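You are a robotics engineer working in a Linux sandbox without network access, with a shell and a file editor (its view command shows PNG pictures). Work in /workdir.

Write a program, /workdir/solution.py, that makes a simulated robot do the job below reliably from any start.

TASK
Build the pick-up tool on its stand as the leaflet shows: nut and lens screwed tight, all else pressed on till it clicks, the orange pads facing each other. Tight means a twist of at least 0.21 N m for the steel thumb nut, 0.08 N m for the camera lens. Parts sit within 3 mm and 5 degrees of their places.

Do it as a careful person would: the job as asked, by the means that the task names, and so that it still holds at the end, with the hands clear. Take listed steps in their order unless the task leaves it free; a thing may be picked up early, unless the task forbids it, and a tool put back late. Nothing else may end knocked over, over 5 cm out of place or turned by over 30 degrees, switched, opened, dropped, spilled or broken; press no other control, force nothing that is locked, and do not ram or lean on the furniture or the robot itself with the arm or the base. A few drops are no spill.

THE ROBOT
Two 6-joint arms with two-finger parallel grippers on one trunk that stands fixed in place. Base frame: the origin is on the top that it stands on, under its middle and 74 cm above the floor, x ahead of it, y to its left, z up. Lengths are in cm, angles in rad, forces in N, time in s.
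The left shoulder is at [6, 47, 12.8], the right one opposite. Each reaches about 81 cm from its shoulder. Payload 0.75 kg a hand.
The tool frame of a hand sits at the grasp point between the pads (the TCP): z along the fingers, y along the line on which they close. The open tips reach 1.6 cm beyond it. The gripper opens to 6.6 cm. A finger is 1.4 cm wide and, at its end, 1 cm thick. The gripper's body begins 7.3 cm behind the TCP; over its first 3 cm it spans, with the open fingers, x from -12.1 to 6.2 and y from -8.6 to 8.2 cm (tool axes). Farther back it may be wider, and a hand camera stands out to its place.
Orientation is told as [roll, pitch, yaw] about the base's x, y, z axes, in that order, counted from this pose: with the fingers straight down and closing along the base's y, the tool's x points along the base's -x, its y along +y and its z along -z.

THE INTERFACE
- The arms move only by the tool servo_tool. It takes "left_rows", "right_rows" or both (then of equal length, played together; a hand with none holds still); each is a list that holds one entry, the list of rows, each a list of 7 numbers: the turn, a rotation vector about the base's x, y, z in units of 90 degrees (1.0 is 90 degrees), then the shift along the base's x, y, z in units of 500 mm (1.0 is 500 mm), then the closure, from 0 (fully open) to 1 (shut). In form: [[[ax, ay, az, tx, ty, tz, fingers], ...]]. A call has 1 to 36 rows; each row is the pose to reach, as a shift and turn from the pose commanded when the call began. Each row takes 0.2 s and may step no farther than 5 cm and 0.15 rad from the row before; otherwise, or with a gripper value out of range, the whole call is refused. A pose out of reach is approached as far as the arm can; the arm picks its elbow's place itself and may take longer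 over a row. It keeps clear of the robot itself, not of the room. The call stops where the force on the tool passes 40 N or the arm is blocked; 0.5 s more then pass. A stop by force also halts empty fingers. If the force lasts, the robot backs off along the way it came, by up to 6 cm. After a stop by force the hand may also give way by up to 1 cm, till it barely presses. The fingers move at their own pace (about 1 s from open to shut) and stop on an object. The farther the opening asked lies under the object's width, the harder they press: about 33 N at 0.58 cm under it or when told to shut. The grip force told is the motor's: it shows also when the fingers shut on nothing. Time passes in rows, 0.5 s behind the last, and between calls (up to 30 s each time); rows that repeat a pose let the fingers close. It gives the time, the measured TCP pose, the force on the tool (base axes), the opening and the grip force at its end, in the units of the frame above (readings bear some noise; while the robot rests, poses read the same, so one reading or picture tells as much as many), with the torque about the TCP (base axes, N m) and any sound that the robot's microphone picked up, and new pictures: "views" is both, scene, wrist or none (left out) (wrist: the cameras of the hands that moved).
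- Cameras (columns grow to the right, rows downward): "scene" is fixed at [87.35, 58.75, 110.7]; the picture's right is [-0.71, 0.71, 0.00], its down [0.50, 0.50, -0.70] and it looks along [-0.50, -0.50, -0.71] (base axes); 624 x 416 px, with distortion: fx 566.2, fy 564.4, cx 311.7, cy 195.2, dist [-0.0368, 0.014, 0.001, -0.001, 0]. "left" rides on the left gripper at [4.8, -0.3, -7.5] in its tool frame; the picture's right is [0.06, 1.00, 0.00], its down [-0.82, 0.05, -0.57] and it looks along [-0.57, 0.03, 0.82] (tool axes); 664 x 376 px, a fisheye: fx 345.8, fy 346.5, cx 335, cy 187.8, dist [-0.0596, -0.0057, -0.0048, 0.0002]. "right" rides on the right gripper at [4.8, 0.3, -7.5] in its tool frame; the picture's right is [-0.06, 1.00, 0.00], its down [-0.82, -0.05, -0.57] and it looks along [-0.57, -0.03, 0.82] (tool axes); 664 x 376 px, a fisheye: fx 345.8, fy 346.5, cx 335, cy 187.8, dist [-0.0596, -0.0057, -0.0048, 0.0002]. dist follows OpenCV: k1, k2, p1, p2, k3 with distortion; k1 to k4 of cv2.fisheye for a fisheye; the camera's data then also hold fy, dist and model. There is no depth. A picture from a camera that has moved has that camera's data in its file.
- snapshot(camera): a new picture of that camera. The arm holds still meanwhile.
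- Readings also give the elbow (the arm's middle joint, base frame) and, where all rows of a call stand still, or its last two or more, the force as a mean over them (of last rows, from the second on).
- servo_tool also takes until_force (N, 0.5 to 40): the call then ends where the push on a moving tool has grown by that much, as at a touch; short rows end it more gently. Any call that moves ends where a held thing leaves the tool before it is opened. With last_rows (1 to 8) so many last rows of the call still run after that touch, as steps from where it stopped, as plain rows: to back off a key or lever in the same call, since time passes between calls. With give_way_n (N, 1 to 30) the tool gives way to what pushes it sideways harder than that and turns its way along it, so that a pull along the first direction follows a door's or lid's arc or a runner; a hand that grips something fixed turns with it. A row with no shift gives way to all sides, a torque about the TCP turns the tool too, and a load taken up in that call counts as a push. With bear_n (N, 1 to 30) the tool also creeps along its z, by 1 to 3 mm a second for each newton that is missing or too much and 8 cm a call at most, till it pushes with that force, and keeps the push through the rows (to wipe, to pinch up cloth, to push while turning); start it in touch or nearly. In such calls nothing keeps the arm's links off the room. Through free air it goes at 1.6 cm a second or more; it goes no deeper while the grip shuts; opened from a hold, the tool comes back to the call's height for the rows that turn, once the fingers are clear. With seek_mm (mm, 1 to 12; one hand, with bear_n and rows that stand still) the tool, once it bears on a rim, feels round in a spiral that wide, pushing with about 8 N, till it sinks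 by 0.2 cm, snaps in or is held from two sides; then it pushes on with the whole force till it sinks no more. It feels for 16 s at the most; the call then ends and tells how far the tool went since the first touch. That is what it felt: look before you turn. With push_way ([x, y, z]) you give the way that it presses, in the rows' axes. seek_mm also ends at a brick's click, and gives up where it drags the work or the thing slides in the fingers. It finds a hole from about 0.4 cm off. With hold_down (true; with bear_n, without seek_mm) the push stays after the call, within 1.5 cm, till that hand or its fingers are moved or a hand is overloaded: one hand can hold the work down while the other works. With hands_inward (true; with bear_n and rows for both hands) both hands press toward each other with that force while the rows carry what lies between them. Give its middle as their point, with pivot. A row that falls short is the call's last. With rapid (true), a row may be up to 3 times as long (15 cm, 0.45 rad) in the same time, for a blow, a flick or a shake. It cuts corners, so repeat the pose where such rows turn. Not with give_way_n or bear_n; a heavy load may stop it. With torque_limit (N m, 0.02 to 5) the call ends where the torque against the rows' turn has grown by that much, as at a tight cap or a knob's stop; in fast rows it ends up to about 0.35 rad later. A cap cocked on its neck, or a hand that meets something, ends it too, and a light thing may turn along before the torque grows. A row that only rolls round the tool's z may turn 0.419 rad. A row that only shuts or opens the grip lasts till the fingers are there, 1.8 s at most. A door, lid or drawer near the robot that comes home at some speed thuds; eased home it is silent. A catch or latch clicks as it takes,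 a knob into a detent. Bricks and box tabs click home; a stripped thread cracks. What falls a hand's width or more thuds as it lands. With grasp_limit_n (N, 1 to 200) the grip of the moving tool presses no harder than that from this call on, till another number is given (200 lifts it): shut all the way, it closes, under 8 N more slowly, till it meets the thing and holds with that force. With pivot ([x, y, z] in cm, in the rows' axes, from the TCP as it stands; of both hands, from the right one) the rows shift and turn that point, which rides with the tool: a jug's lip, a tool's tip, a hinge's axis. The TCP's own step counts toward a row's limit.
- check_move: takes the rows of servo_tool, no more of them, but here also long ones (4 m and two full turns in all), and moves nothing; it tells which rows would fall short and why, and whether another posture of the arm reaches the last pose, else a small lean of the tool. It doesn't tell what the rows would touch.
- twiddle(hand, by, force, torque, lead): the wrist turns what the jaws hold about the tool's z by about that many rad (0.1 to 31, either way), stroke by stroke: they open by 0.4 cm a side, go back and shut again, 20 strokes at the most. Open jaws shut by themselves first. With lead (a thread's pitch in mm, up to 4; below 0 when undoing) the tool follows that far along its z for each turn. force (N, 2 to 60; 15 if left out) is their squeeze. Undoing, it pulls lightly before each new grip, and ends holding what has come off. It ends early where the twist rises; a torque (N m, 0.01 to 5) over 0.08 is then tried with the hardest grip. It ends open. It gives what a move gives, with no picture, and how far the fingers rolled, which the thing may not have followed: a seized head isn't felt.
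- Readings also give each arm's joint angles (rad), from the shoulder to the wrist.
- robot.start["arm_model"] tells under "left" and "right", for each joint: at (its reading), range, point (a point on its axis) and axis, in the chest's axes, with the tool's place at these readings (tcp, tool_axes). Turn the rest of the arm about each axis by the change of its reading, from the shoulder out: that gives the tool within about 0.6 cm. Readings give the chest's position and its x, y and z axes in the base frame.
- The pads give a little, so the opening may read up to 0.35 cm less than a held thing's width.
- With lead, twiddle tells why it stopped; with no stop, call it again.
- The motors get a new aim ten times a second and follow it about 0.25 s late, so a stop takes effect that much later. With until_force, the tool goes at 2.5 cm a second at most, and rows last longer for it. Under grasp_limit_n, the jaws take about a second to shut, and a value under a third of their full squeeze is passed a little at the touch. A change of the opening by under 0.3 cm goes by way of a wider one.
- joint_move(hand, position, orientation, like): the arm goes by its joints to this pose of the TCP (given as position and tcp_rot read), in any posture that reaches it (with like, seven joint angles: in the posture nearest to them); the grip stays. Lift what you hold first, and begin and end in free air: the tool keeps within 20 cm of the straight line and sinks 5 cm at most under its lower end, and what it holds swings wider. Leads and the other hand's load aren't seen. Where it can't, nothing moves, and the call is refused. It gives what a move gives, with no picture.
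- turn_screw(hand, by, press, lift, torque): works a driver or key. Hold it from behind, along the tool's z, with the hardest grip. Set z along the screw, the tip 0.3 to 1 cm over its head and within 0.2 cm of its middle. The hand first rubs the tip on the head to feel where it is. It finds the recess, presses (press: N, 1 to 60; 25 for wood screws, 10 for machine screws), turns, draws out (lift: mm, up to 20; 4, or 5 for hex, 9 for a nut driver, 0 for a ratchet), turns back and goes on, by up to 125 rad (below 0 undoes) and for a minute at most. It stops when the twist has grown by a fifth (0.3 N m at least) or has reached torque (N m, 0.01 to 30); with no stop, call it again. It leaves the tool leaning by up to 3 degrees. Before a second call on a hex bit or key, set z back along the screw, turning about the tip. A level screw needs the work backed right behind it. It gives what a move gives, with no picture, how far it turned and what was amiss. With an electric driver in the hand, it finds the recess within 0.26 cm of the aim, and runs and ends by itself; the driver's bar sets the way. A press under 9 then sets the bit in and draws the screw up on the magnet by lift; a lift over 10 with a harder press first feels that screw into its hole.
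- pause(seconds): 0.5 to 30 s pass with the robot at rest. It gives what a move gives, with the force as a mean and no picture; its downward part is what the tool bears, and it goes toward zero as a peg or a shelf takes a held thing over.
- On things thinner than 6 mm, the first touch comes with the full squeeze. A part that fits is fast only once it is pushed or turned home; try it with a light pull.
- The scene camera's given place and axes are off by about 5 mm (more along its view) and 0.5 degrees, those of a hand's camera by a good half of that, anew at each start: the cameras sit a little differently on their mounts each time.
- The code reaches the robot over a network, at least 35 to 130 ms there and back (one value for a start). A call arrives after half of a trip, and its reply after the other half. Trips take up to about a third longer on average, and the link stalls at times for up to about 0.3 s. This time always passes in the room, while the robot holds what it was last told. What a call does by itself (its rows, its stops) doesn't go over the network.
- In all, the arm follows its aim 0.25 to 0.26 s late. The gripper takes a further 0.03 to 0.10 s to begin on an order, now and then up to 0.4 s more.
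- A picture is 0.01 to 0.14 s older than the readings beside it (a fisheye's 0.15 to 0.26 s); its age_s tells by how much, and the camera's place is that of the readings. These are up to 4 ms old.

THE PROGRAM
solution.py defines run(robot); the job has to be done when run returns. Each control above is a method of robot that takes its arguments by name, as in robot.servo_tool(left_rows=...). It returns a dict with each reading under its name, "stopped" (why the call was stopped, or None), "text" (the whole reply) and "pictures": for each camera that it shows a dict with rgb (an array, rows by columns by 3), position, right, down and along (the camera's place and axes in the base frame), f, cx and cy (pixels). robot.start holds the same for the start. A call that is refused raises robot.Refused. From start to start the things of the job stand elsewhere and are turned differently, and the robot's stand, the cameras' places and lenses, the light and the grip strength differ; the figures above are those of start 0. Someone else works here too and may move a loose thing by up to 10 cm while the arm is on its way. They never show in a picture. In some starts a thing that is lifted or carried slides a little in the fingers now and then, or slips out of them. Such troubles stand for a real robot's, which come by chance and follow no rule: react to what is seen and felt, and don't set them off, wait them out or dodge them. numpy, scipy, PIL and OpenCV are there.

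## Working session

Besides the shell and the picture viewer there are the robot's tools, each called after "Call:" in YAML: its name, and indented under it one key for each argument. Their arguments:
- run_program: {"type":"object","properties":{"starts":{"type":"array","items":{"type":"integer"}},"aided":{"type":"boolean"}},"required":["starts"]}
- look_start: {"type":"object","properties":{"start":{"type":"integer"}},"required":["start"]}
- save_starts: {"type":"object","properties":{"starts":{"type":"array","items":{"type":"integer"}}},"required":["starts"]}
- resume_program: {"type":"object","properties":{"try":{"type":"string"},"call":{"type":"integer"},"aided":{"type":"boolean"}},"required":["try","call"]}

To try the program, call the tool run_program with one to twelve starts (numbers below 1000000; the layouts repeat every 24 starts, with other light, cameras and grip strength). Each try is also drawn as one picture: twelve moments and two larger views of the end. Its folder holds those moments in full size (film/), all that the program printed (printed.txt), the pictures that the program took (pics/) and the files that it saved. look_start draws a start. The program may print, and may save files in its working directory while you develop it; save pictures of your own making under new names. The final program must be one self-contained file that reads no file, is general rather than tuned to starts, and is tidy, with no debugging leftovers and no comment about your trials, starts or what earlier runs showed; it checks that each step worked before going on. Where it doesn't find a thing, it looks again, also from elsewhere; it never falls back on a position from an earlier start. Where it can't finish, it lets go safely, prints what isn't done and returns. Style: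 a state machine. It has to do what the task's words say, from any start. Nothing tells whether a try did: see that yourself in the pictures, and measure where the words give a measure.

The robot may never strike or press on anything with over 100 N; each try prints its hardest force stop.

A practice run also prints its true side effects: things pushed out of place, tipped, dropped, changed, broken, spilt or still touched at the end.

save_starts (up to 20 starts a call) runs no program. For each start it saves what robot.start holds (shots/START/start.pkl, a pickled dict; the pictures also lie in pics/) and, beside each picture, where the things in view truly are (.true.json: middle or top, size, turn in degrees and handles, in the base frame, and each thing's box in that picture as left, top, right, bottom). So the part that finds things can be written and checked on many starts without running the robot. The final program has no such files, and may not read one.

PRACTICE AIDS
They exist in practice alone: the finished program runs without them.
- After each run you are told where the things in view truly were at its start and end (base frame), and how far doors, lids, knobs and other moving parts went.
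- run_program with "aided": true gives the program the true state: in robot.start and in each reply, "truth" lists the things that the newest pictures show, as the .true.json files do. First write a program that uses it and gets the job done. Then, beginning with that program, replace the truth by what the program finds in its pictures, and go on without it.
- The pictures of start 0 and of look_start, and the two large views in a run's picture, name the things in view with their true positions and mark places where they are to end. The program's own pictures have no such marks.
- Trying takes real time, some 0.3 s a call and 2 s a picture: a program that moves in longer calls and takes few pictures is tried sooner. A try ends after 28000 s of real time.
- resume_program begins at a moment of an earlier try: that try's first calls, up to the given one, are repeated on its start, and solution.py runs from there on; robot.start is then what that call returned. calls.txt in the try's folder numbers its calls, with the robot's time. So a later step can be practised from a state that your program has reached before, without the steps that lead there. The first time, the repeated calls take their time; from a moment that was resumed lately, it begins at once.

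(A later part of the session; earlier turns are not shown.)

```bash
cd /workdir && cat src/i_cell.py
```

```text
# ----------------------------------------------------------------------------------------
# The skills of the hands
# ----------------------------------------------------------------------------------------


class Seat(namedtuple("Seat", "base place")):
    """A pose on a thing, or on the bench if there is no base."""

    def at(self, height=0.0):
        return raised(self.base.at @ self.place if self.base else self.place, height)


Plan = namedtuple("Plan", "cost arm part grip width seat")

# How far above its seat a screwed part's thread starts, and its pitch; the squeeze and the twist for running
# it down; the squeeze and the twists to try for in tightening it.
Thread = namedtuple("Thread", "start pitch squeeze snug hard tight")
THREADS = {"nut": Thread(0.6, 0.1, 18, 0.08, 200, (0.26, 0.24, 0.22)), "lens": Thread(0.3, 0.1, 7, 0.05, 14, (0.11, 0.1, 0.09))}
LIGHT, HARD = 7, 200
LOOKOUTS = [(22, 10, 40), (18, 26, 40), (22, 34, -40), (18, 18, -140)]


def resting_height(kind):
    """How far above its seat a part is let go."""
    return THREADS[kind].start if kind in THREADS else 0.0


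def clicks(kind):
    return kind != "plate" and kind not in THREADS


class Cell(World):
    def __init__(self, robot):
        super().__init__(robot)
        self.failed = []

    def travel(self, arm, goal):
        self.make_way(arm)
        self.go(arm, goal)

    def make_way(self, arm):
        for other in self.arms:
            if other is not arm:
                self.park(other)

    def park(self, arm):
        goal = downward(28, 40 * arm.sign, 22, 0)
        if np.linalg.norm((arm.tool - goal)[:3, 3]) > 3:
            self.go(arm, goal)

    def go(self, arm, goal):
        path = next(filter(arm.can_follow, routes(arm, within_reach(arm, goal), self.obstacles())), None)
        if path is None:
            raise Trouble(f"the {arm.side} hand has no way there")
        if not arm.follow(path, holds=2):
            raise Trouble(f"the {arm.side} arm stopped on its way")
        if np.abs(arm.aim - arm.q).max() > 0.06:
            arm.sag = np.clip(arm.sag, -0.02, 0.02)
            arm.reset_aim()
            arm.glide(within_reach(arm, goal), 0.5, holds=2)

    def allowed(self, arm, tool):
        """Whether the robot's guard against meeting itself lets the arm come down to a pose."""
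        self.make_way(arm)
        for via in ([], [downward(26, 20 * arm.sign, 22, 0)]):
            stops = [within_reach(arm, raised(end, max(0, 20 - end[2, 3]))) for end in (arm.tool, *via, tool)]
            path = arm.paced(arm.q, [arm.joints(stop) for stop in stops], 2) + arm.line(tool, 2, stops[-1])
            if arm.can_follow(path):
                return True
        return False

    # Looking

    def lookouts(self, sweep):
        """Poses from which the hands' cameras see the whole bench; each sweep looks from elsewhere."""
        for arm in self.arms:
            for x, y, yaw in LOOKOUTS[::arm.sign]:
                yield arm, downward(x + 2 * sweep, (y - 4 * sweep) * arm.sign, 26 - 2 * sweep,
                                    (yaw + (0, -35, 25)[sweep]) * arm.sign * DEG, 22 * DEG)

    def survey(self):
        shots, sighted = [], set()
        for arm, goal in self.lookouts(0):
            self.travel(arm, goal)
            view = arm.look()
            if arm not in sighted and sight_fingers(arm, view):
                sighted.add(arm)
            self.discover(arm, view)
            shots.append(Shot(arm, arm.q, view))
        self.prune()
        self.surroundings = Surroundings(shots, self.things + self.fixtures[:1])
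        self.follow_up(shots)
        self.surroundings = Surroundings(shots, self.things + self.fixtures[:1])

    def look_down(self, spot, distance, loose=()):
        """Takes a picture of a spot from above, with the hand that gets there most easily."""
        obstacles, choices = self.obstacles(), []
        for arm in self.arms:
            for yaw in ROUND[::2]:
                for lean in (20, 8, -6):
                    tool = downward(0, 0, 0, yaw, lean * DEG)
                    tool[:3, 3] = spot - apply(tool, arm.mount[:3, 3] + distance * np.array([-0.34, 0, 0.94]))
                    cost = (hand_cost(arm, tool, FULL_OPENING, obstacles) + (20 - lean) / 15
                            + np.abs(arm.joints(tool) - arm.q).max() / 2)
                    choices.append((cost, arm, tool))
        for cost, arm, tool in sorted(choices, key=lambda choice: choice[0])[:12]:
            if cost < np.inf and self.allowed(arm, tool):
                arm.set_jaws(FULL_OPENING)
                self.travel(arm, tool)
                return [self.observe(arm, loose)]
        return []

    def follow_up(self, shots):
        """Takes a close look at whatever the pictures hint at of the missing things, and notes those that it finds."""
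        tried = []
        for _, kind, at in self.sightings(shots, HINT):
            spot = apply(at, SHAPES[kind].middle)
            if len(tried) < 8 and self.vacant(kind, at) and sum(np.linalg.norm(spot - other) < 4 for other in tried) < 2:
                closeness = sum(np.linalg.norm(spot - other) < 4 for other in tried)
                tried.append(spot)
                for _, kind, at in self.sightings(self.look_down(spot, 19 + SHAPES[kind].radius + 5 * closeness), SURE):
                    if self.vacant(kind, at):
                        self.add(kind, at, resting_doubt(at, 2, 6, 0.3, 0.3))

    def search(self, spots):
        """Looks for the missing things: about the spots first, then all over the bench."""
        for spot in spots:
            if self.missing():
                self.follow_up(self.look_down(spot, 32))
        for sweep in range(3):
            for arm, goal in self.lookouts(sweep):
                if self.missing() and self.allowed(arm, goal):
                    self.travel(arm, goal)
                    self.follow_up([self.observe(arm)])

    # Planning

    def plans(self, part, seats, leans, enough):
        """The ways to grip a part so that it can be put on one of the seats; leans are tried till one costs little."""
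        around, plans, placing = self.obstacles(), [], {}
        for lean in leans:
            for grip, width in grips(part, lean * DEG):
                opening = min(width + 1.2, FULL_OPENING)
                for arm in self.arms:
                    picking = (hand_cost(arm, part.at @ grip, opening, around) + min((lean / 12) ** 2, abs(lean) / 6)
                               + 3 * sum(was is arm and np.sum(tool[:3, :3] * (part.at @ grip)[:3, :3]) > 2.8 for was, tool in self.failed))
                    for seat in seats if picking < np.inf else ():
                        key = (arm, *np.round((seat.at() @ grip).ravel(), 2))
                        if key not in placing:
                            placing[key] = self.placing_cost(arm, part, grip, opening - 0.4, seat)
                        plans.append(Plan(picking + placing[key], arm, part, grip, width, seat))
            if any(plan.cost < enough for plan in plans):
                break
        return sorted((plan for plan in plans if plan.cost < np.inf), key=lambda plan: plan.cost)

    def placing_cost(self, arm, part, grip, opening, seat):
        tool = seat.at() @ grip
        cost = strain(arm, raised(tool, HANDLING[part.kind].entry + 1)) if tool[2, 2] < -0.3 else np.inf
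        if cost == np.inf:
            return cost
        obstacles = self.obstacles(part, [Thing(part.kind, seat.at())])
        cost += hand_cost(arm, tool, opening, obstacles)
        if seat.base:
            points = [(x, y, STAND_TOP) for x in range(-9, 10, 3) for y in (-4, 0, 4)]
            pixels = arm.lens.project(apply(inverse(tool @ arm.mount) @ self.all_of("stand")[0].at, points))
            cost += 1.5 * (1 - np.mean((pixels > (60, 0)).all(1) & (pixels < (600, 230)).all(1)))
        if seat.base and part.kind in THREADS:
            cost += sum(hand_cost(arm, tool @ flat(0, 0, 0, roll), opening, obstacles) for roll in (-0.9, 0.9)) / 4
        return cost

    def first_allowed(self, plans):
        verdicts = {}
        for plan in plans:
            for tool in (plan.part.at @ plan.grip, plan.seat.at() @ plan.grip):
                key = (plan.arm, *np.round(tool.ravel(), 2))
                if key not in verdicts and len(verdicts) < 60:
                    verdicts[key] = self.allowed(plan.arm, tool)
                if not verdicts.get(key):
                    break
            else:
                return plan
        return None

    def plan_mounting(self, part, base, place):
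        if part.at[2, 2] < 0.95:
            return None
        seats = [Seat(base, place @ flat(0, 0, 0, angle)) for angle in HANDLING[part.kind].turns]
        for enough in (3, 0):
            plan = self.first_allowed(self.plans(part, seats, [0] if part.kind in THREADS else [0, -12, 12, -24, 24, -36], enough))
            if plan:
                return plan
        return None

    def plan_moving(self, part):
        """A way to put a part down on a free spot that both hands reach: more upright than it is, if that can be."""
        obstacles, reach = self.obstacles(part), part.shape.radius + 1
        spots = [np.array([x, y, 0.2]) for x in range(16, 36, 3) for y in range(-24, 25, 3)]
        room = [min(obstacles.room(spot[None], 0.1), self.surroundings.room(spot[None]) - 4) - reach for spot in spots]
        spots = sorted(((abs(spot[1]) / 8 - min(free, 5), spot) for spot, free in zip(spots, room) if free > 0), key=lambda s: s[0])
        ways = [poses[0] for poses in resting_poses(part.kind)]
        better = sorted((way for way in ways if way[2, 2] > part.at[2, 2] + 0.5), key=lambda way: -way[2, 2])
        middle = apply(part.at, part.shape.middle)
        as_it_is = raised(pose(-middle * (1, 1, 0)) @ part.at, -part.at[2, 3] - part.shape.lowest(part.at[:3, :3]))
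        for way, leans in [(way, (30, 24, 36, -54, -48, -60, 18, 12, 0, -12)) for way in better] + [(as_it_is, (0, 12, -12, 24, -24, 36))]:
            for first in (0, 4, 8):
                seats = [Seat(None, flat(*spot[:2], 0, yaw) @ way) for _, spot in spots[first:first + 4] for yaw in ROUND[::2]]
                plan = self.first_allowed(self.plans(part, seats, leans, 0))
                if plan:
                    return plan
        return None

    # Picking and putting

    def clearance(self, part, tool):
        """How far the jaws must rise from a pose to be clear of a part."""
        return top_of(part.shape, part.at) - apply(tool, jaw_points(2))[:, 2].min()

    def approach(self, plan, least):
        """Brings the open jaws round a part, making sure on the way that it is still there."""
        arm, part = plan.arm, plan.part
        clear = self.clearance(part, part.at @ plan.grip)
        arm.set_jaws(FULL_OPENING)
        self.travel(arm, above(part.at @ plan.grip, clear + 4))
        if self.merit(self.observe(arm, [part]), part) < least:
            raise Trouble(f"the {part.kind} is not where it was")
        arm.set_jaws(plan.width + 1.2)
        arm.glide(above(part.at @ plan.grip, clear + 0.7), 0.8, holds=2)
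        if self.merit(self.observe(arm), part) < least - 0.3:
            raise Trouble(f"the {part.kind} is not where it was")
        arrived = arm.glide(part.at @ plan.grip, 0.25)
        if not arrived or np.linalg.norm(arm.miss(part.at @ plan.grip)) > 0.55:
            raise Trouble(f"the hand did not get down to the {part.kind}")
        arm.grip(0, grasp_limit_n=HARD)
        if abs(arm.opening - plan.width + 0.1) > 0.45:
            raise Trouble(f"the grip on the {part.kind} failed")

    def lift(self, plan):
        arm, part = plan.arm, plan.part
        part.at = inverse(arm.tool) @ part.at
        part.at[1, 3] -= (part.at @ plan.grip)[1, 3]
        part.holder, part.base, arm.held, arm.width = arm, None, part, arm.opening
        carry = adjoint(inverse(part.at))
        self.belief.reset(part, carry @ spread([0.7, 1.5, 1], [0.12, 0.05, 0.12]) @ carry.T)
        arm.glide(raised(arm.tool, 3), 0.8)

    def holding(self, arm, seat, height=0.0):
        """The hand's pose that has the held part at a height above its seat."""
        return seat.at(height) @ inverse(arm.held.at)

    def height(self, arm, seat):
        return -arm.miss(self.holding(arm, seat))[2]

    def set_down(self, arm, seat):
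        """Puts the held part on the bench."""
        self.travel(arm, self.holding(arm, seat, 3))
        self.observe(arm)
        arm.glide(self.holding(arm, seat, 0.8), 0.5)
        arm.glide(self.holding(arm, seat, -0.1), 0.12)
        arm.press(2, 0.6)
        self.withdraw(arm, self.let_go(arm, seat))

    def insert(self, arm, seat):
        """Puts the held part on its counterpart and presses it as far as the grip allows; true if it clicked.

        A part that sits on another that is only clipped in is pressed with a light grip: when it snaps
        home out of a hard one, it jerks the other loose.
        """
        part, snaps = arm.held, arm.snaps
        how, rest = HANDLING[part.kind], resting_height(part.kind)
        self.travel(arm, self.holding(arm, seat, how.entry + 3))
        self.observe(arm)
        arm.hover(self.holding(arm, seat, how.inside), how.entry - how.inside + 1.1)
        self.observe(arm)
        if not arm.sink(self.holding(arm, seat, how.inside)):
            arm.feel(self.holding(arm, seat, how.inside))
        if how.inside > 2 and self.height(arm, seat) < how.entry:
            arm.glide(self.holding(arm, seat, rest), 0.12)
        if arm.snaps == snaps:
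            delicate = seat.base.kind not in ("stand", "plate")
            if delicate:
                arm.grip(0, grasp_limit_n=LIGHT)
            arm.press(5 if delicate or not clicks(part.kind) else 23, self.height(arm, seat) - rest + 0.3)
        if arm.snaps == snaps:
            self.observe(arm)
            miss = arm.miss(self.holding(arm, seat))
            if -miss[2] > min(how.inside + 0.15, 0.95) or np.hypot(*miss[:2]) > 0.25 or clicks(part.kind) and not how.pressing:
                raise Trouble(f"the {part.kind} does not go in")
        return arm.snaps > snaps

    def let_go(self, arm, seat, height=0.0):
        """Opens the jaws a little, leaving the held part at a height above its seat; gives the part."""
        part = arm.part_with()
        if seat.base:
            part.at = seat.at(height) @ flat(0, 0, 0, yaw_of(inverse(seat.at()) @ part.at) * (symmetry(part.kind) > 4))
        part.base = seat.base
        self.belief.reset(part, spread(1, 0.1))
        arm.grip(arm.opening + 1.1)
        return part

    def withdraw(self, arm, part):
        arm.glide(above(arm.tool, self.clearance(part, arm.tool) + 1.5), 0.7, holds=2)

    def push_home(self, arm, part):
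        """Presses with the fingertips on top of a part that is below them; true if it clicked."""
        snaps = arm.snaps
        arm.grip(HANDLING[part.kind].pressing)
        lowest_edge = (0.25 + np.clip(-4 * arm.tool[2, 0], -0.6, 0.6), 0, TIP)
        goal = arm.reaching(apply(part.at, Z * part.shape.high[2]), lowest_edge)
        arm.hover(goal, 1.0)
        arm.sink(goal)
        if arm.snaps == snaps:
            arm.press(26, 0.9)
        arm.glide(raised(goal, 2), 0.7)
        arm.grip(FULL_OPENING)
        return arm.snaps > snaps

    def sits(self, arm, part, seat, height=0.0):
        """Whether the hand's camera shows a part upright on its seat, or no more than a height above it."""
        for rise in (0, 4):
            if rise:
                arm.glide(within_reach(arm, above(arm.tool, rise)), holds=2)
            merit = self.merit(self.observe(arm, [part]), part)
            off = inverse(seat.at()) @ part.at
            if merit > 0.7 and np.hypot(*off[:2, 3]) < 0.3 and off[2, 3] < height + 0.3 and off[2, 2] > np.cos(5 * DEG):
                return True
        return False

    def back_off(self, arm):
        """Frees a hand from whatever it has met; a part that it carries stays in it."""
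        if arm.closure > 0.95:
            arm.grip(0 if arm.held else arm.opening + 1.1, grasp_limit_n=HARD)
        if arm.tool[2, 3] < 18:
            arm.glide(within_reach(arm, raised(arm.tool, 4)), 0.5, holds=2)

    def reseat(self, plan):
        """Lifts a mounted part a little and presses it home anew."""
        arm = plan.arm
        self.approach(plan, 0)
        rest, foot = arm.aim, arm.tool[2, 3]
        for force in range(4, 36, 3):
            if arm.tool[2, 3] < foot + 0.3:
                arm.ramp(rest + arm.load(Z * force), 2)
        arm.ramp(rest, 4)
        arm.press(23, 0.8)
        arm.grip(plan.width + 1.1)
        arm.glide(raised(arm.tool, 8), 0.7)

    # Screwing

    def stroke_range(self, arm, part):
        """Between which angles the wrist can roll round a part that stands between the open jaws."""
        obstacles = self.obstacles(part)

        def crowding(q):
            tool = arm.tool_at(q)
            return hand_cost(arm, tool, arm.opening, obstacles) - min(strain(arm, tool), 99)

        for most in (3, 1, 0.3, np.inf):
            ends = []
            for step in np.outer((-0.1, 0.1), np.eye(6)[5]):
                q = arm.q
                while crowding(q + step) < most:
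                    q = q + step
                ends.append(q)
            if ends[1][5] - ends[0][5] > 1.2 and arm.can_follow(arm.paced(arm.q, ends)):
                return max(ends[0][5], -2.8), min(ends[1][5], 2.8)
        raise Trouble(f"the hand has no room to turn the {part.kind}")

    def wind_back(self, arm, part, angle):
        """Rolls the open jaws to an angle and lets them down round a part, so that the arm will follow its thread."""
        lifted = arm.aim + arm.nudge(Z * 1.5)
        roll = np.eye(6)[5] * (angle - arm.aim[5])
        arm.play([lifted, lifted + roll, arm.aim + arm.nudge(Z * 0.4) + roll])
        if not arm.sink(arm.reaching(apply(part.at, Z * HANDLING[part.kind].tips))):
            raise Trouble(f"the hand did not get down to the {part.kind}")

    def stroke(self, arm, angle, rows, squeeze, twist):
        """Grips a part, turns it clockwise under a light push and eases off; gives the angle and whether it resisted."""
        rest, start = arm.aim, arm.q[5]
        arm.grip(0, grasp_limit_n=LIGHT)
        arm.ramp(rest + arm.load(-Z * 7), 2, 0, grasp_limit_n=squeeze)
        arm.roll(angle, rows, torque_limit=twist)
        resisted, angle = "torque" in (arm.reply["stopped"] or ""), arm.q[5] - start
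        arm.ramp(np.r_[rest[:5], arm.q[5]], 1, 0)
        return angle, resisted

    def screw(self, arm, part, seat):
        """Turns a part that stands below the open jaws till it resists the full twist twice running."""
        thread, opening = THREADS[part.kind], arm.opening
        length, twists = 2 * np.pi * thread.start / thread.pitch, thread.tight
        upright = downward(*apply(part.at, Z * (HANDLING[part.kind].tips + TIP)), yaw_of(arm.tool @ pose(rotation=DOWN)))
        arm.hover(upright, 0.4)
        low, high = self.stroke_range(arm, part)
        turned, resistances = 0.0, 0
        while turned < length + 20:
            part.at = seat.at(max(0, thread.start * (1 - turned / length)))
            self.wind_back(arm, part, low)
            if resistances or turned > length + 5:
                angle, resisted = self.stroke(arm, 1.0, 25, thread.hard, twists[0])
                if not resisted and turned > length:
                    twists = twists[1:] or twists
            else:
                angle, resisted = self.stroke(arm, high - low, 1, thread.squeeze, thread.snug)
            arm.grip(opening)
            turned, resistances = turned + max(angle, 0.5), (resistances + 1) * resisted
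            if resistances == 3:
                part.at = seat.at()
                return self.withdraw(arm, part)
        raise Trouble(f"the {part.kind} does not get tight")
```

```bash
cd /workdir && cat src/j_job.py src/h_plan.py
```

```text
# ----------------------------------------------------------------------------------------
# The job, as a state machine
# ----------------------------------------------------------------------------------------

Step = namedtuple("Step", "kind base place")
STEPS = [
    Step("plate", "stand", flat(0, 0, STAND_TOP)),
    Step("nut", "stand", flat(0, 0, STAND_TOP + 2.4)),
    Step("blue coupling", "plate", flat(0.8, -3.8, 0.8)),
    Step("red coupling", "plate", flat(-2.6, -3.8, 0.8)),
    Step("vacuum block", "plate", flat(6.2, 3.3, 0.8)),
    Step("gripper body", "plate", flat(6.2, -1.8, 0.8)),
    Step("camera", "plate", flat(-6.6, 0, 0.8)),
    Step("lens", "camera", flat(0, 0, 4.45)),
    Step("cup", "vacuum block", flat(-1.6, 0, 5.45)),
    Step("cup", "vacuum block", flat(1.6, 0, 5.45)),
    Step("finger", "gripper body", flat(-1.6, 0, 4.05)),
    Step("finger", "gripper body", flat(1.6, 0, 4.05, np.pi)),
    Step("ring light", "lens", flat(0, 0, 2.05)),
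    Step("diffuser", "ring light", flat(0, 0, 0.9)),
]

State = Enum("State", "SURVEY SEARCH CHOOSE PICK SET_DOWN INSERT PRESS TIGHTEN CHECK RESEAT RECOVER PARK END")


class Job:
    """Each state is a method that does its work and gives the next state; any trouble leads to RECOVER."""

    MOST_TROUBLES = 12

    def __init__(self, robot):
        self.cell = Cell(robot)
        self.mounted, self.spots, self.suspects = [], [], []
        self.plan = self.home = None
        self.troubles, self.surveyed = 0, False

    def run(self, state=State.SURVEY):
        while state is not State.END:
            try:
                state = getattr(self, state.name.lower())()
            except (Trouble, self.cell.robot.Refused) as trouble:
                print(f"Trouble: {trouble}.")
                self.troubles += 1
                state = State.RECOVER if self.troubles < self.MOST_TROUBLES + 4 else State.END
        left = [step.kind for step in STEPS[len(self.mounted):]]
        if left:
            print("Not mounted:", ", ".join(left))
        if self.unclipped() > 0:
            print("Not all the mounted parts are clicked in.")
        elif not left:
            print("The tool is built.")

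    def unclipped(self):
        """How many of the mounted parts have come unclipped, by the sounds that were heard."""
        return sum(clicks(part.kind) for part in self.mounted) - sum(arm.snaps - arm.pops for arm in self.cell.arms)

    def lose(self, part):
        """Gives up the belief on where a part is, so that it will be searched for."""
        if part in self.cell.things:
            self.cell.drop(part)
            self.spots.append(part.at[:3, 3] * (1, 1, 0))

    def survey(self):
        self.cell.survey()
        self.surveyed = True
        return State.SEARCH

    def search(self):
        self.cell.search(self.spots)
        self.spots = []
        needed = {kind for step in STEPS[len(self.mounted):] for kind in (step.kind, step.base)}
        lost = needed.intersection(self.cell.missing())
        if lost:
            print("Not found:", ", ".join(sorted(lost)))
        return State.PARK if lost else State.CHOOSE

    def choose(self):
        self.plan = None
        if self.unclipped() > 0:
            return State.RESEAT
        if len(self.mounted) == len(STEPS):
            return State.PARK
        cell, step = self.cell, STEPS[len(self.mounted)]
        parts = [part for part in cell.all_of(step.kind) if part not in self.mounted]
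        base = cell.all_of(step.base)[0]
        plans = (list(filter(None, (cell.plan_mounting(part, base, step.place) for part in parts)))
                 or list(filter(None, map(cell.plan_moving, parts))))
        if not plans:
            self.troubles += 4
            for part in parts:
                self.lose(part)
            raise Trouble(f"no hand can get at the {step.kind}")
        self.plan = min(plans, key=lambda plan: plan.cost)
        return State.PICK

    def pick(self):
        self.plan.part.base = None
        self.cell.approach(self.plan, SURE - 0.05 - 0.04 * min(self.troubles, 4))
        self.home = Seat(None, self.plan.part.at)
        self.cell.lift(self.plan)
        return State.INSERT if self.plan.seat.base else State.SET_DOWN

    def set_down(self):
        self.cell.set_down(self.plan.arm, self.plan.seat)
        self.lose(self.plan.part)
        self.troubles += 1
        return State.SEARCH if self.troubles < self.MOST_TROUBLES else State.PARK

    def insert(self):
        cell, arm, part, seat = self.cell, self.plan.arm, self.plan.part, self.plan.seat
        self.suspects = [part]
        for _ in range(3):
            self.suspects.insert(0, self.suspects[0].base or seat.base)
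        clicked = cell.insert(arm, seat)
        cell.withdraw(arm, cell.let_go(arm, seat, resting_height(part.kind)))
        return State.TIGHTEN if part.kind in THREADS else State.PRESS if clicks(part.kind) and not clicked else State.CHECK

    def press(self):
        self.make_sure(0.4)
        if not self.cell.push_home(self.plan.arm, self.plan.part):
            self.lose(self.plan.part)
            raise Trouble(f"the {self.plan.part.kind} does not click")
        return State.CHECK

    def tighten(self):
        self.make_sure(resting_height(self.plan.part.kind))
        self.cell.screw(self.plan.arm, self.plan.part, self.plan.seat)
        return State.CHECK

    def make_sure(self, height):
        if not self.cell.sits(self.plan.arm, self.plan.part, self.plan.seat, height):
            self.lose(self.plan.part)
            raise Trouble(f"the {self.plan.part.kind} does not sit in its place")

    def check(self):
        self.make_sure(0.0)
        self.mounted.append(self.plan.part)
        self.troubles, self.cell.failed = 0, []
        return State.CHOOSE

    def reseat(self):
        self.suspects = [part for part in self.suspects if part in self.mounted and clicks(part.kind)]
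        if not self.suspects:
            return State.PARK
        part = self.suspects.pop(0)
        plan = self.cell.plan_mounting(part, part.base, STEPS[self.mounted.index(part)].place)
        if plan:
            self.cell.reseat(plan)
        return State.CHOOSE

    def recover(self):
        cell, plan = self.cell, self.plan
        for arm in cell.arms:
            cell.back_off(arm)
        if plan and plan.arm.held:
            if self.troubles % 4 == 0 or self.troubles >= self.MOST_TROUBLES:
                self.plan = plan._replace(seat=self.home)
                cell.failed.append((plan.arm, self.home.at() @ plan.grip))
            return State.INSERT if self.plan.seat.base else State.SET_DOWN
        if self.troubles >= self.MOST_TROUBLES:
            return State.PARK
        if plan and plan.part in cell.things:
            if plan.part.base:
                return State.TIGHTEN if plan.part.kind in THREADS else State.CHECK
            cell.failed.append((plan.arm, plan.part.at @ plan.grip))
            self.lose(plan.part)
        return State.SEARCH if self.surveyed else State.SURVEY

    def park(self):
        for arm in self.cell.arms:
            self.cell.park(arm)
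        return State.END


def run(robot):
    Job(robot).run()
# ----------------------------------------------------------------------------------------
# Room for the hand, reach, routes and the choice of grips
# ----------------------------------------------------------------------------------------

JOINT_LOW = np.array([-2.95, -1.75, 0.25, -2.9, 0.2, -2.9])
JOINT_HIGH = np.array([2.95, 1.18, 2.86, 2.9, 2.14, 2.9])
ROUND = np.arange(24) * 15 * DEG
HALVES, QUARTERS = ROUND[::12], ROUND[::6]

# How a part is gripped (height of the fingertips on it, yaws of the hand); the turns that leave it looking the
# same; how far above its seat it first meets its counterpart, and where it is surely past that rim; and the
# opening with which the fingertips can press on its top.
Handling = namedtuple("Handling", "tips yaws turns entry inside pressing")
HANDLING = {
    "plate": Handling(1.05, ROUND, [0.0], 3.7, 3.0, None),
    "nut": Handling(0.6, ROUND, ROUND, 1.25, 0.9, None),
    "blue coupling": Handling(0.9, ROUND, ROUND, 0.9, 0.6, 0.1),
    "red coupling": Handling(0.9, ROUND, ROUND, 0.9, 0.6, 0.1),
    "vacuum block": Handling(1.0, HALVES, HALVES, 0.6, 0.3, None),
    "gripper body": Handling(1.8, HALVES, HALVES, 0.6, 0.3, None),
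    "camera": Handling(2.2, QUARTERS, QUARTERS, 0.6, 0.3, None),
    "lens": Handling(0.85, ROUND, ROUND, 0.55, 0.4, None),
    "cup": Handling(0.5, ROUND, ROUND, 0.7, 0.4, 0.1),
    "finger": Handling(2.2, HALVES, [0.0], 0.8, 0.45, 0.1),
    "ring light": Handling(0.25, ROUND, ROUND, 1.5, 1.0, 4.0),
    "diffuser": Handling(0.25, ROUND, ROUND, 0.7, 0.4, 4.0),
}
LYING_GRIPS = {"finger": 3.55, "blue coupling": 1.8, "red coupling": 1.8, "cup": 1.4, "gripper body": 3.2, "camera": 3.5}


def downward(x, y, z, yaw, lean=0.0):
    """A tool pose with the camera looking along the yaw; a positive lean swings the fingers back toward it."""
    return pose((x, y, z), turn(Z * yaw) @ turn(Y * lean) @ DOWN)


def raised(p, height):
    return flat(0, 0, height) @ p


def above(tool, height):
    """The hand lifted, and drawn back if it leans so that its camera would lose sight of what is below."""
    return pose(height * (Z - tool[:3, 2] * (1, 1, 0) * (tool[2, 0] < 0))) @ tool


def top_of(shape, at):
    return at[2, 3] - shape.lowest(-at[:3, :3])


def span(shape, grip):
    """Where the two pads of a hand meet a shape, along the line on which they close."""
    pad = apply(grip, [(x, 0, z) for x in np.linspace(-0.6, 0.6, 5) for z in np.linspace(-0.6, TIP - 0.05, 12)])
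    eyes = apply(grip, [(0, -200, 0), (0, 200, 0)])
    return [side * 200 * (1 - shape.cast(eye, pad - eye)[0].min()) for side, eye in zip((-1, 1), eyes)]


def grips(part, lean):
    """The hand's poses, in the part's frame, that take it as it stands or lies; each with the width held."""
    how, axis = HANDLING[part.kind], part.at[:3, 2]
    yaws = how.yaws + yaw_of(part.at) if abs(axis[2]) > 0.9 else HALVES + np.arctan2(axis[1], axis[0])
    height = how.tips + 0.7 if axis[2] > 0.9 else LYING_GRIPS.get(part.kind, how.tips + 0.7)
    floor = part.at[2, 3] + part.shape.lowest(part.at[:3, :3])
    for yaw in yaws:
        tool = downward(*apply(part.at, (0, 0, height)), yaw, lean) @ flat(0, 0, 0.7 - TIP)
        tool = raised(tool, max(0, floor + 0.15 - apply(tool, jaw_points(2))[:, 2].min()))
        low, high = span(part.shape, inverse(part.at) @ tool)
        if 0.5 < high - low < FULL_OPENING - 0.6:
            yield inverse(part.at) @ tool @ flat(0, (low + high) / 2), high - low


@cache
def jaw_points(opening):
    points = []
    for z in (TIP, 0.9, 0.0, -1.2, -2.4, -3.6, -4.8, -6.0):
        up = TIP - z
        thickness = max(1.0, 0.3 + 0.33 * up) if z > -3.6 else 3.4
        xs = np.linspace(min(-0.7, -0.1 - 0.17 * up), 0.9 + (0.24 if z > -3.6 else 0.32) * up, 4)
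        points += [(x, side * (opening / 2 + y), z) for x in xs for y in np.linspace(0, thickness, 3) for side in (-1, 1)]
    return np.array(points)


BODY_POINTS = np.array([(x, y, z) for z in (-7.3, -11.0) for x in np.linspace(-12.1, 6.2, 9) for y in (-3.0, 0.0, 3.0)]
                       + [(x, y, z) for z in (-7.3, -11.0) for x in (-3.0, 0.0, 3.0) for y in (-8.6, -6.0, 6.0, 8.6)]
                       + [(x, y, z) for z in (-15, -20) for x in (-3.5, 3.5) for y in (-3.5, 3.5)])


class Obstacles:
    """The things that a hand must keep off, and the surroundings that it should."""

    def __init__(self, things, surroundings):
        self.solids, self.surroundings = [thing.footprint() for thing in things], surroundings

    def room(self, points, stretch=1):
        """The least distance between the points and the things."""
        least = 9.0
        middle = (points.min(0) + points.max(0))[:2] / 2
        radius = np.linalg.norm(points[:, :2] - middle, axis=1).max()
        lowest = points[:, 2].min()
        for shape, at in self.solids:
            if np.hypot(*(at[:2, 3] - middle)) < radius + shape.radius + 4 and lowest < at[2, 3] + shape.high[2] + 4:
                least = min(least, shape.distance(apply(inverse(at), points), stretch).min())
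        return least


def strain(arm, tool):
    """A cost for the joints' nearness to their ends; infinite beyond them."""
    q = arm.joints(tool)
    margin = np.minimum(q - JOINT_LOW, JOINT_HIGH - q)
    if margin.min() < 0:
        return np.inf
    margin[2] = min(q[2] - JOINT_LOW[2], 5 * (JOINT_HIGH[2] - q[2]))
    return np.maximum(0, 1 - margin / (0.3, 0.1, 0.8, 0.3, 0.15, 0.8)) ** 2 @ (1, 1, 4, 1, 1, 1)


def hand_cost(arm, tool, opening, obstacles):
    """A cost for a pose of the hand among the obstacles; infinite where it cannot be."""
    cost = strain(arm, tool)
    body, jaws = apply(tool, BODY_POINTS), apply(tool, jaw_points(round(opening, 1)))
    if cost == np.inf or body[:, 2].min() < 0.3 or jaws[:, 2].min() < -0.1:
        return np.inf
    jaw_room, body_room = obstacles.room(jaws, 3), min(obstacles.room(body), body[:, 2].min())
    if jaw_room < 0.05 or body_room < 0.3:
        return np.inf
    body_room = min(body_room, obstacles.surroundings.room(body))
    return cost + 6 * max(0, 1 - jaw_room / 0.9) ** 2 + 8 * max(0, 1 - body_room / 4) ** 2


def within_reach(arm, tool):
    """The pose, drawn toward the shoulder if the arm would be stretched there."""
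    wrist = tool[:3, 3] - tool[:3, 2] * HAND - arm.shoulder
    allowed = np.sqrt(max(58.8 ** 2 - wrist[2] ** 2, 1.0))
    return flat(*wrist[:2] * min(0, allowed / np.hypot(*wrist[:2]) - 1)) @ tool


def routes(arm, goal, obstacles):
    """Paths of joint readings that take the hand and what it holds over the things to a pose, the best first."""
    points = np.vstack([jaw_points(round(arm.opening, 1))[::5], BODY_POINTS])
    if arm.held:
        points = np.vstack([points, apply(arm.held.at, arm.held.shape.hull)])

    def clearance(q):
        placed = apply(arm.tool_at(q), points)
        return min(obstacles.room(placed), obstacles.surroundings.room(placed), placed[:, 2].min())

    ends = [arm.tool, goal]
    at_ends = [clearance(arm.joints(end)) for end in ends]

    def want(q):
        """How much nearer to the things a pose is than it should be, so far from the route's ends."""
        away = [np.linalg.norm((arm.tool_at(q) - end)[:2, 3]) for end in ends]
        return min(2.5, *(np.array(at_ends) + 0.4 * np.array(away))) - clearance(q)

    narrow = []
    for detour in (None, (26, 20), (24, 36)):
        for height in (0, 10, 14, 18, 22, 27):
            stops = [raised(end, max(0, height - end[2, 3])) for end in ends]
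            if detour:
                middle = arm.tool_at((arm.q + arm.joints(goal)) / 2)
                stops.insert(1, pose((detour[0], detour[1] * arm.sign, max(height, 10)), middle[:3, :3]))
            stops = [within_reach(arm, stop) for stop in stops]
            across = arm.paced(arm.joints(stops[0]), [arm.joints(stop) for stop in stops[1:]], 0.8)
            path = arm.line(stops[0], 3.0) + across + arm.line(goal, 3.0, stops[-1])
            wanting = max(want(q) for q in path)
            if wanting < 0.2:
                yield path
            elif wanting < 2 and min(map(clearance, path)) > min(0.5, *at_ends) - 0.1:
                narrow.append((wanting + 0.2 * len(narrow), path))
    yield from (path for _, path in sorted(narrow, key=lambda entry: entry[0]))
```

```bash
cd /workdir && cat src/a_base.py src/b_models.py src/d_kin.py src/e_belief.py src/g_measure.py
```

```text
from collections import namedtuple
from enum import Enum
from functools import cache

import cv2
import numpy as np
from numpy.lib.stride_tricks import sliding_window_view
from scipy.linalg import block_diag
from scipy.ndimage import distance_transform_edt
from scipy.spatial.transform import Rotation

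# ----------------------------------------------------------------------------------------
# Poses (4x4 matrices, cm) and twists (turn, shift)
# ----------------------------------------------------------------------------------------

DEG = np.pi / 180
X, Y, Z = np.eye(3)
DOWN = np.diag([-1.0, 1.0, -1.0])


def turn(vector):
    return cv2.Rodrigues(np.asarray(vector, float))[0]


def turn_vector(matrix):
    return Rotation.from_matrix(matrix).as_rotvec()


def pose(position=(0, 0, 0), rotation=None):
    out = np.eye(4)
    out[:3, 3] = position
    if rotation is not None:
        out[:3, :3] = rotation
    return out


def flat(x, y, z=0.0, yaw=0.0):
    return pose((x, y, z), turn(Z * yaw))


def inverse(p):
    return pose(-p[:3, :3].T @ p[:3, 3], p[:3, :3].T)


def apply(p, points):
    return np.asarray(points, float) @ p[:3, :3].T + p[:3, 3]


def moved(p, twist):
    """The pose after a twist given in its own axes."""
    return p @ pose(twist[3:], turn(twist[:3]))


def twist_between(a, b):
    d = inverse(a) @ b
    return np.r_[turn_vector(d[:3, :3]), d[:3, 3]]


def adjoint(p):
    """Carries a twist from the axes of p into the axes that p is given in."""
    out = np.zeros((6, 6))
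    out[:3, :3] = out[3:, 3:] = p[:3, :3]
    out[3:, :3] = np.cross(p[:3, 3], p[:3, :3].T).T
    return out


def yaw_of(p):
    return np.arctan2(p[1, 0], p[0, 0])


def wrap(angle, period=2 * np.pi):
    return (angle + period / 2) % period - period / 2


def unit(v):
    return v / (np.linalg.norm(v, axis=-1, keepdims=True) + 1e-12)


def spread(turns_deg, shifts):
    """Covariance of a twist from its standard deviations."""
    return np.diag(np.r_[np.ones(3) * turns_deg * DEG, np.ones(3) * shifts] ** 2)
TABLE_COLOUR = np.array([110.0, 140.0, 170.0])
COLOURS = {  # side, top
    "alu": ((90, 91, 92), (172, 173, 176)),
    "grey": ((70, 72, 75), (119, 122, 123)),
    "steel": ((70, 84, 98), (178, 180, 180)),
    "stand": ((45, 53, 63), (75, 85, 100)),
    "black": ((28, 33, 38), (52, 55, 57)),
    "white": ((140, 148, 153), (215, 223, 234)),
    "red": ((115, 38, 41), (175, 68, 66)),
    "blue": ((33, 65, 135), (66, 108, 192)),
    "green": ((35, 90, 52), (70, 153, 92)),
    "orange": ((165, 85, 40), (190, 118, 66)),
    "brass": ((80, 78, 45), (168, 142, 68)),
    "yellow": ((138, 133, 36), (175, 170, 75)),
    "glass": ((62, 67, 110), (62, 67, 110)),
    "slate": ((58, 73, 93), (128, 136, 148)),
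    "socket": ((33, 34, 35), (68, 70, 71)),
    "hole": ((50, 50, 53), (50, 50, 53)),
}
MATERIALS = list(COLOURS)
FACE_COLOURS = np.array(list(COLOURS.values()), float)


def both(make):
    return make(-1) + make(1)


def coupling(colour):
    return disc("steel", 1.39, 0, 1.44) + disc(colour, 1.39, 1.44, 2.5) + disc("hole", 0.56, 2.5, 2.51)


def nipple(colour, x):
    return disc(colour, 1.76, 0.8, 0.82, x, -3.8) + disc("brass", 0.6, 0.8, 1.7, x, -3.8)


STAND_TOP = 4.3
MODELS = {
    "stand": (box("stand", 16.3, 9.0, 0, 0.8) + disc("stand", 4.7, 0.8, 3.45) + disc("steel", 6.2, 3.45, STAND_TOP)
              + disc("steel", 0.6, STAND_TOP, 7.96) + disc("steel", 0.44, STAND_TOP, 5.55, 0, 2.6)
              + box("yellow", 7.0, 1.25, 0.8, 0.81, 0, -3.6)
              + both(lambda s: box("stand", 0.95, 7.95, 0.8, STAND_TOP, 7.2 * s)
                     + box("stand", 2.0, 1.8, 0, 0.35, 9.15 * s))),
    "plate": (box("alu", 19, 9.6, 0, 0.8) + disc("alu", 3.8, 0.8, 2.4) + disc("hole", 0.66, 2.4, 2.41)
              + disc("hole", 0.6, 0.8, 0.81, 0, 2.6) + nipple("red", -2.6) + nipple("blue", 0.8)
              + rim("alu", 4.7, 4.7, 0.3, 0.8, 1.4, -6.6) + rim("alu", 5.9, 3.3, 0.3, 0.8, 1.4, 6.2, -1.8)
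              + rim("alu", 5.7, 2.5, 0.3, 0.8, 1.4, 6.2, 3.3)),
    "nut": disc("steel", 1.6, 0, 0.7) + disc("steel", 2.75, 0.7, 1.9) + disc("hole", 0.64, 1.9, 1.91),
    "blue coupling": coupling("blue"),
    "red coupling": coupling("red"),
    "vacuum block": (box("brass", 5, 1.8, 0, 2.33)
                     + both(lambda s: disc("steel", 1.0, 2.33, 5.39, 1.6 * s) + disc("steel", 0.44, 5.39, 6.1, 1.6 * s))),
    "gripper body": (box("slate", 5.2, 2.6, 0, 4.0)
                     + both(lambda s: rim("socket", 1.64, 2.04, 0.28, 4.0, 4.8, 1.6 * s)
                            + box("black", 3.8, 0.02, 2.2, 2.8, 0, 1.3 * s))),
    "camera": (box("black", 4, 4, 0, 4.42) + disc("steel", 3.42, 4.42, 5.0, bore=2.58)
               + both(lambda s: box("yellow", 2.65, 0.02, 1.94, 3.17, 0, 2 * s)
                      + box("yellow", 0.02, 2.65, 1.94, 3.17, 2 * s))),
    "lens": (disc("black", 2.5, 0, 0.83) + disc("black", 3.87, 0.83, 2.09) + disc("black", 3.35, 2.09, 3.3)
             + disc("black", 3.35, 3.3, 3.6, bore=2.84) + disc("glass", 2.84, 3.3, 3.31)),
    "cup": disc("green", 1.34, 0, 1.14) + disc("green", 1.52, 1.14, 1.71) + disc("green", 1.82, 1.71, 1.9),
    "finger": box("steel", 0.98, 1.38, 0, 4.4) + box("orange", 0.31, 1.38, 2.87, 4.4, 0.645),
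    "ring light": (disc("black", 5.78, 0, 0.94, bore=3.5) + disc("black", 5.1, 0.94, 1.6, bore=3.5)
                   + disc("yellow", 4.65, 1.6, 1.61, bore=3.96)),
    "diffuser": disc("white", 5.77, 0, 0.75, bore=5.3) + disc("white", 5.77, 0.75, 1.1, bore=3.15),
    "rest": box("grey", 9, 4, 0, 0.45) + both(lambda s: rim("grey", 1.8, 2.25, 0.3, 0.45, 1.4, 2.15 * s)),
    "pole": disc("alu", 11.5, 0, 4.5) + disc("black", 9.5, 4.5, 12) + disc("slate", 6, 12, 90),
    "arm base": disc("black", 20, 0, 1.5) + disc("black", 14, 1.5, 17),
}
SHAPES = {kind: Shape(pieces) for kind, pieces in MODELS.items()}
# ----------------------------------------------------------------------------------------
# The arm's kinematics (six joints; the left arm's turning joints are mirrored to the right's sense)
# ----------------------------------------------------------------------------------------

UPPER_ARM = np.array([5.95, 0.0, 30.0])
FOREARM = 30.0
HAND = 19.98


def chain(shoulder, q):
    """The tool's pose, and a point on and the direction of each joint's axis."""
    waist = turn(Z * q[0])
    upper = waist @ turn(Y * q[1])
    fore = upper @ turn(Y * q[2])
    rolled = fore @ turn(Z * q[3])
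    tool = rolled @ turn(Y * q[4]) @ turn(Z * q[5])
    elbow = shoulder + upper @ UPPER_ARM
    wrist = elbow + fore[:, 2] * FOREARM
    points = np.array([shoulder, shoulder, elbow, wrist, wrist, wrist])
    axes = np.array([Z, waist[:, 1], waist[:, 1], fore[:, 2], rolled[:, 1], tool[:, 2]])
    return pose(wrist + tool[:, 2] * HAND, tool), points, axes


def joints_for(shoulder, tool):
    wrist = tool[:3, 3] - tool[:3, 2] * HAND - shoulder
    upper, slant = np.linalg.norm(UPPER_ARM), np.arctan2(UPPER_ARM[0], UPPER_ARM[2])
    bend = np.arccos(np.clip((wrist @ wrist - upper ** 2 - FOREARM ** 2) / (2 * upper * FOREARM), -1, 1))
    lift = (np.arctan2(np.hypot(*wrist[:2]), wrist[2]) - slant
            - np.arctan2(FOREARM * np.sin(bend), upper + FOREARM * np.cos(bend)))
    waist = np.arctan2(wrist[1], wrist[0])
    rest = (turn(Z * waist) @ turn(Y * (lift + bend + slant))).T @ tool[:3, :3]
    return np.array([waist, lift, bend + slant, np.arctan2(rest[1, 2], rest[0, 2]),
                     np.arccos(np.clip(rest[2, 2], -1, 1)), np.arctan2(rest[2, 1], -rest[2, 0])])
# ----------------------------------------------------------------------------------------
# What is believed about the arms' errors and the things' poses: one Kalman filter
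# ----------------------------------------------------------------------------------------


class Belief:
    def __init__(self):
        self.cov = np.zeros((0, 0))
        self.slots = {}

    def reset(self, owner, cov):
        """Forgets all about an owner's errors but this covariance."""
        if owner not in self.slots:
            self.slots[owner] = np.arange(len(cov)) + len(self.cov)
            self.cov = np.pad(self.cov, (0, len(cov)))
        self.evolve(owner, np.zeros(len(cov)), cov)

    def evolve(self, owner, kept, noise):
        slot = self.slots[owner]
        self.cov[slot] *= kept[:, None]
        self.cov[:, slot] *= kept
        self.cov[np.ix_(slot, slot)] += noise

    def forget(self, owner):
        gone = self.slots.pop(owner)
        self.cov = np.delete(np.delete(self.cov, gone, 0), gone, 1)
        self.slots = {other: slot - len(gone) * (slot[0] > gone[0]) for other, slot in self.slots.items()}

    def doubt(self, jacobians):
        slot, jacobian = self._stack(jacobians)
        return jacobian @ self.cov[np.ix_(slot, slot)] @ jacobian.T

    def learn(self, jacobians, information, pull):
        """Takes in a measurement, given as its information matrix and its pull on the prediction."""
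        slot, jacobian = self._stack(jacobians)
        cross = self.cov[:, slot] @ jacobian.T
        gain = cross @ np.linalg.inv(np.eye(len(pull)) + information @ jacobian @ cross[slot])
        self.cov -= gain @ information @ cross.T
        self.cov = (self.cov + self.cov.T) / 2
        change = gain @ pull
        for owner, slot in self.slots.items():
            owner.correct(change[slot])

    def _stack(self, jacobians):
        return np.concatenate([self.slots[owner] for owner in jacobians]), np.hstack(list(jacobians.values()))


class Thing:
    """A part or a fixture. Its pose is in the base frame, or in the tool frame of the arm that holds it.

    Its base is the thing that it has been put on, if any.
    """

    def __init__(self, kind, at):
        self.kind, self.at, self.shape = kind, at, SHAPES[kind]
        self.holder, self.base, self.evidence = None, None, 0.0

    def correct(self, twist):
        self.at = moved(self.at, twist)

    def footprint(self):
        """An upright shape that encloses the thing, and its pose."""
        if self.at[2, 2] > 0.95:
            return self.shape, self.at
        axis = self.at[:2, 2] if self.at[2, 2] > -0.9 else self.at[:2, 0]
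        level = flat(*self.at[:2, 3], 0, np.arctan2(axis[1], axis[0]))
        corners = apply(inverse(level) @ self.at, self.shape.corners)
        low, high = corners.min(0), corners.max(0)
        return Shape(box("black", *(high - low)[:2], 0, high[2], *(high + low)[:2] / 2), 9), level


def gap(a, b):
    """The distance between the circles that enclose two things' feet."""
    return np.linalg.norm((a.at - b.at)[:2, 3]) - a.shape.radius - b.shape.radius
# ----------------------------------------------------------------------------------------
# Measuring with a hand's camera
# ----------------------------------------------------------------------------------------


def model_doubt(shape, seen_at):
    """What a fit may be off by however many edge points agree."""
    middle = pose((shape.low + shape.high) / 2)
    ray = inverse(seen_at @ middle)[:3, 3]
    distance, ray = np.linalg.norm(ray), unit(ray)
    pixel = distance / 346
    share = (0.3 * pixel + 0.008) / (shape.high - shape.low).max()
    shifts = np.eye(3) * (0.25 * pixel + 0.005) ** 2 + np.outer(ray, ray) * (distance * share) ** 2
    return adjoint(middle) @ block_diag(np.eye(3) * (1.5 * share) ** 2, shifts) @ adjoint(middle).T


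def in_view(view, shape, seen_at):
    """The share of a shape's bounding box that the picture shows."""
    grid = np.stack(np.meshgrid(*np.linspace(shape.low, shape.high, 4).T), -1).reshape(-1, 3)
    return sample(view.clear, view.lens.project(apply(seen_at, grid)), cv2.INTER_NEAREST).mean()


def try_fit(arm, view, thing, others=(), extra_doubt=0):
    guess, jacobians = arm.sight(thing)
    doubt = arm.belief.doubt(jacobians) + model_doubt(thing.shape, guess) + extra_doubt
    by_twist = pixel_jacobian(arm.lens, guess, np.array([(thing.shape.low + thing.shape.high) / 2]))[0]
    reach = 3 * np.sqrt(np.linalg.eigvalsh(by_twist @ doubt @ by_twist.T)[-1])
    hiders = [(other.shape, arm.sight(other)[0]) for other in others if other is not thing]
    return Fit(view, thing.shape, guess, doubt, min(reach, 45) * (reach > 4), hiders,
               thing.holder is None and thing.base is None)


def take_in(arm, thing, fit):
    guess, jacobians = arm.sight(thing)
    soften = np.linalg.inv(np.eye(6) + fit.information @ model_doubt(thing.shape, guess))
    pull = fit.information @ twist_between(guess, fit.seen_at) + fit.pull
    arm.belief.learn(jacobians, soften @ fit.information, soften @ pull)


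FINGER_EDGES = np.array([[(0.91, 0, 1.5), (-0.09, 0, 1.5)], [(-0.09, 0, 1.5), (-0.86, 0, -3.0)],
                         [(1.75, 1.08, -2.0), (0.91, 0.06, 1.5)]])


def sight_fingers(arm, view):
    """Finds how the camera sits on the hand from the outline of the open fingers; true if it matched."""
    ends = np.vstack([FINGER_EDGES + (0, arm.opening / 2, 0), (FINGER_EDGES + (0, arm.opening / 2, 0))[:, ::-1] * (1, -1, 1)])
    share = np.linspace(0.12, 0.88, 14)[:, None, None]
    points = (ends[:, 0] + share * (ends[:, 1] - ends[:, 0])).reshape(-1, 3)
    along = np.tile(ends[:, 1] - ends[:, 0], (len(share), 1))
    dark = cv2.GaussianBlur(np.minimum(view.image.mean(2), 105), (0, 0), 0.6)
    seen_at = guess = inverse(arm.mount)
    jacobians = {arm: np.hstack([np.zeros((6, 12)), -adjoint(arm.mount)])}
    prior = np.linalg.inv(4 * arm.belief.doubt(jacobians))
    for reach in (24, 16, 10, 6, 4, 2, 2):
        pixels = arm.lens.project(apply(seen_at, points))
        normals = unit(arm.lens.project(apply(seen_at, points + 0.01 * along)) - pixels)[:, ::-1] * (1, -1)
        offsets = np.arange(-reach, reach + 0.1, 0.25)
        at = pixels[:, None] + normals[:, None] * offsets[:, None]
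        step = sample(dark, at - 0.7 * normals[:, None]) - sample(dark, at + 0.7 * normals[:, None])
        miss, sharp = offsets[step.argmax(1)], step.max(1) > 7
        jacobian = np.einsum("nk,nkj->nj", normals, pixel_jacobian(arm.lens, seen_at, points))
        scaled = jacobian.T * sharp / (1 + (miss / (0.4 * reach)) ** 2)
        information = scaled @ jacobian
        seen_at = moved(seen_at, np.linalg.solve(information + prior, scaled @ miss + prior @ twist_between(seen_at, guess)))
    if np.mean(sharp & (np.abs(miss) < 0.8)) < 0.8:
        return False
    information = np.linalg.solve(np.eye(6) + information @ spread(0.6, 0.04), information)
    arm.belief.learn(jacobians, information, information @ twist_between(guess, seen_at))
    return True


GOOD_FIT = 0.45


def resting_doubt(at, tilt, yaw, shift, height):
    """The covariance of a thing's pose from its standard deviations about and along the base's axes."""
    carry = adjoint(pose((0, 0, 0), at[:3, :3].T))
    return carry @ spread([tilt, tilt, yaw], [shift, shift, height]) @ carry.T


def looseness(thing):
    """How far a thing may have slid in the jaws, or been nudged where it stands."""
    if thing.holder is None:
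        return resting_doubt(thing.at, *((4, 2, 0.15, 0.25) if thing.base else (0.3, 4, 0.3, 0.03)))
    carry = adjoint(inverse(thing.at))
    return carry @ spread([1, 7, 2], [0.35, 0.04, 0.35]) @ carry.T


def track(arm, view, thing, others, loose=None):
    """Refines the belief on a thing that should be in view; gives the share of its edges that were found."""
    fit = try_fit(arm, view, thing, others)
    if loose is not None:
        wide = try_fit(arm, view, thing, others, loose)
        if wide.support > max(fit.support + 0.04, GOOD_FIT):
            arm.belief.evolve(thing, np.ones(6), loose)
            fit = wide
    if fit.support > GOOD_FIT and fit.count > 8:
        take_in(arm, thing, fit)
    return fit.support
```

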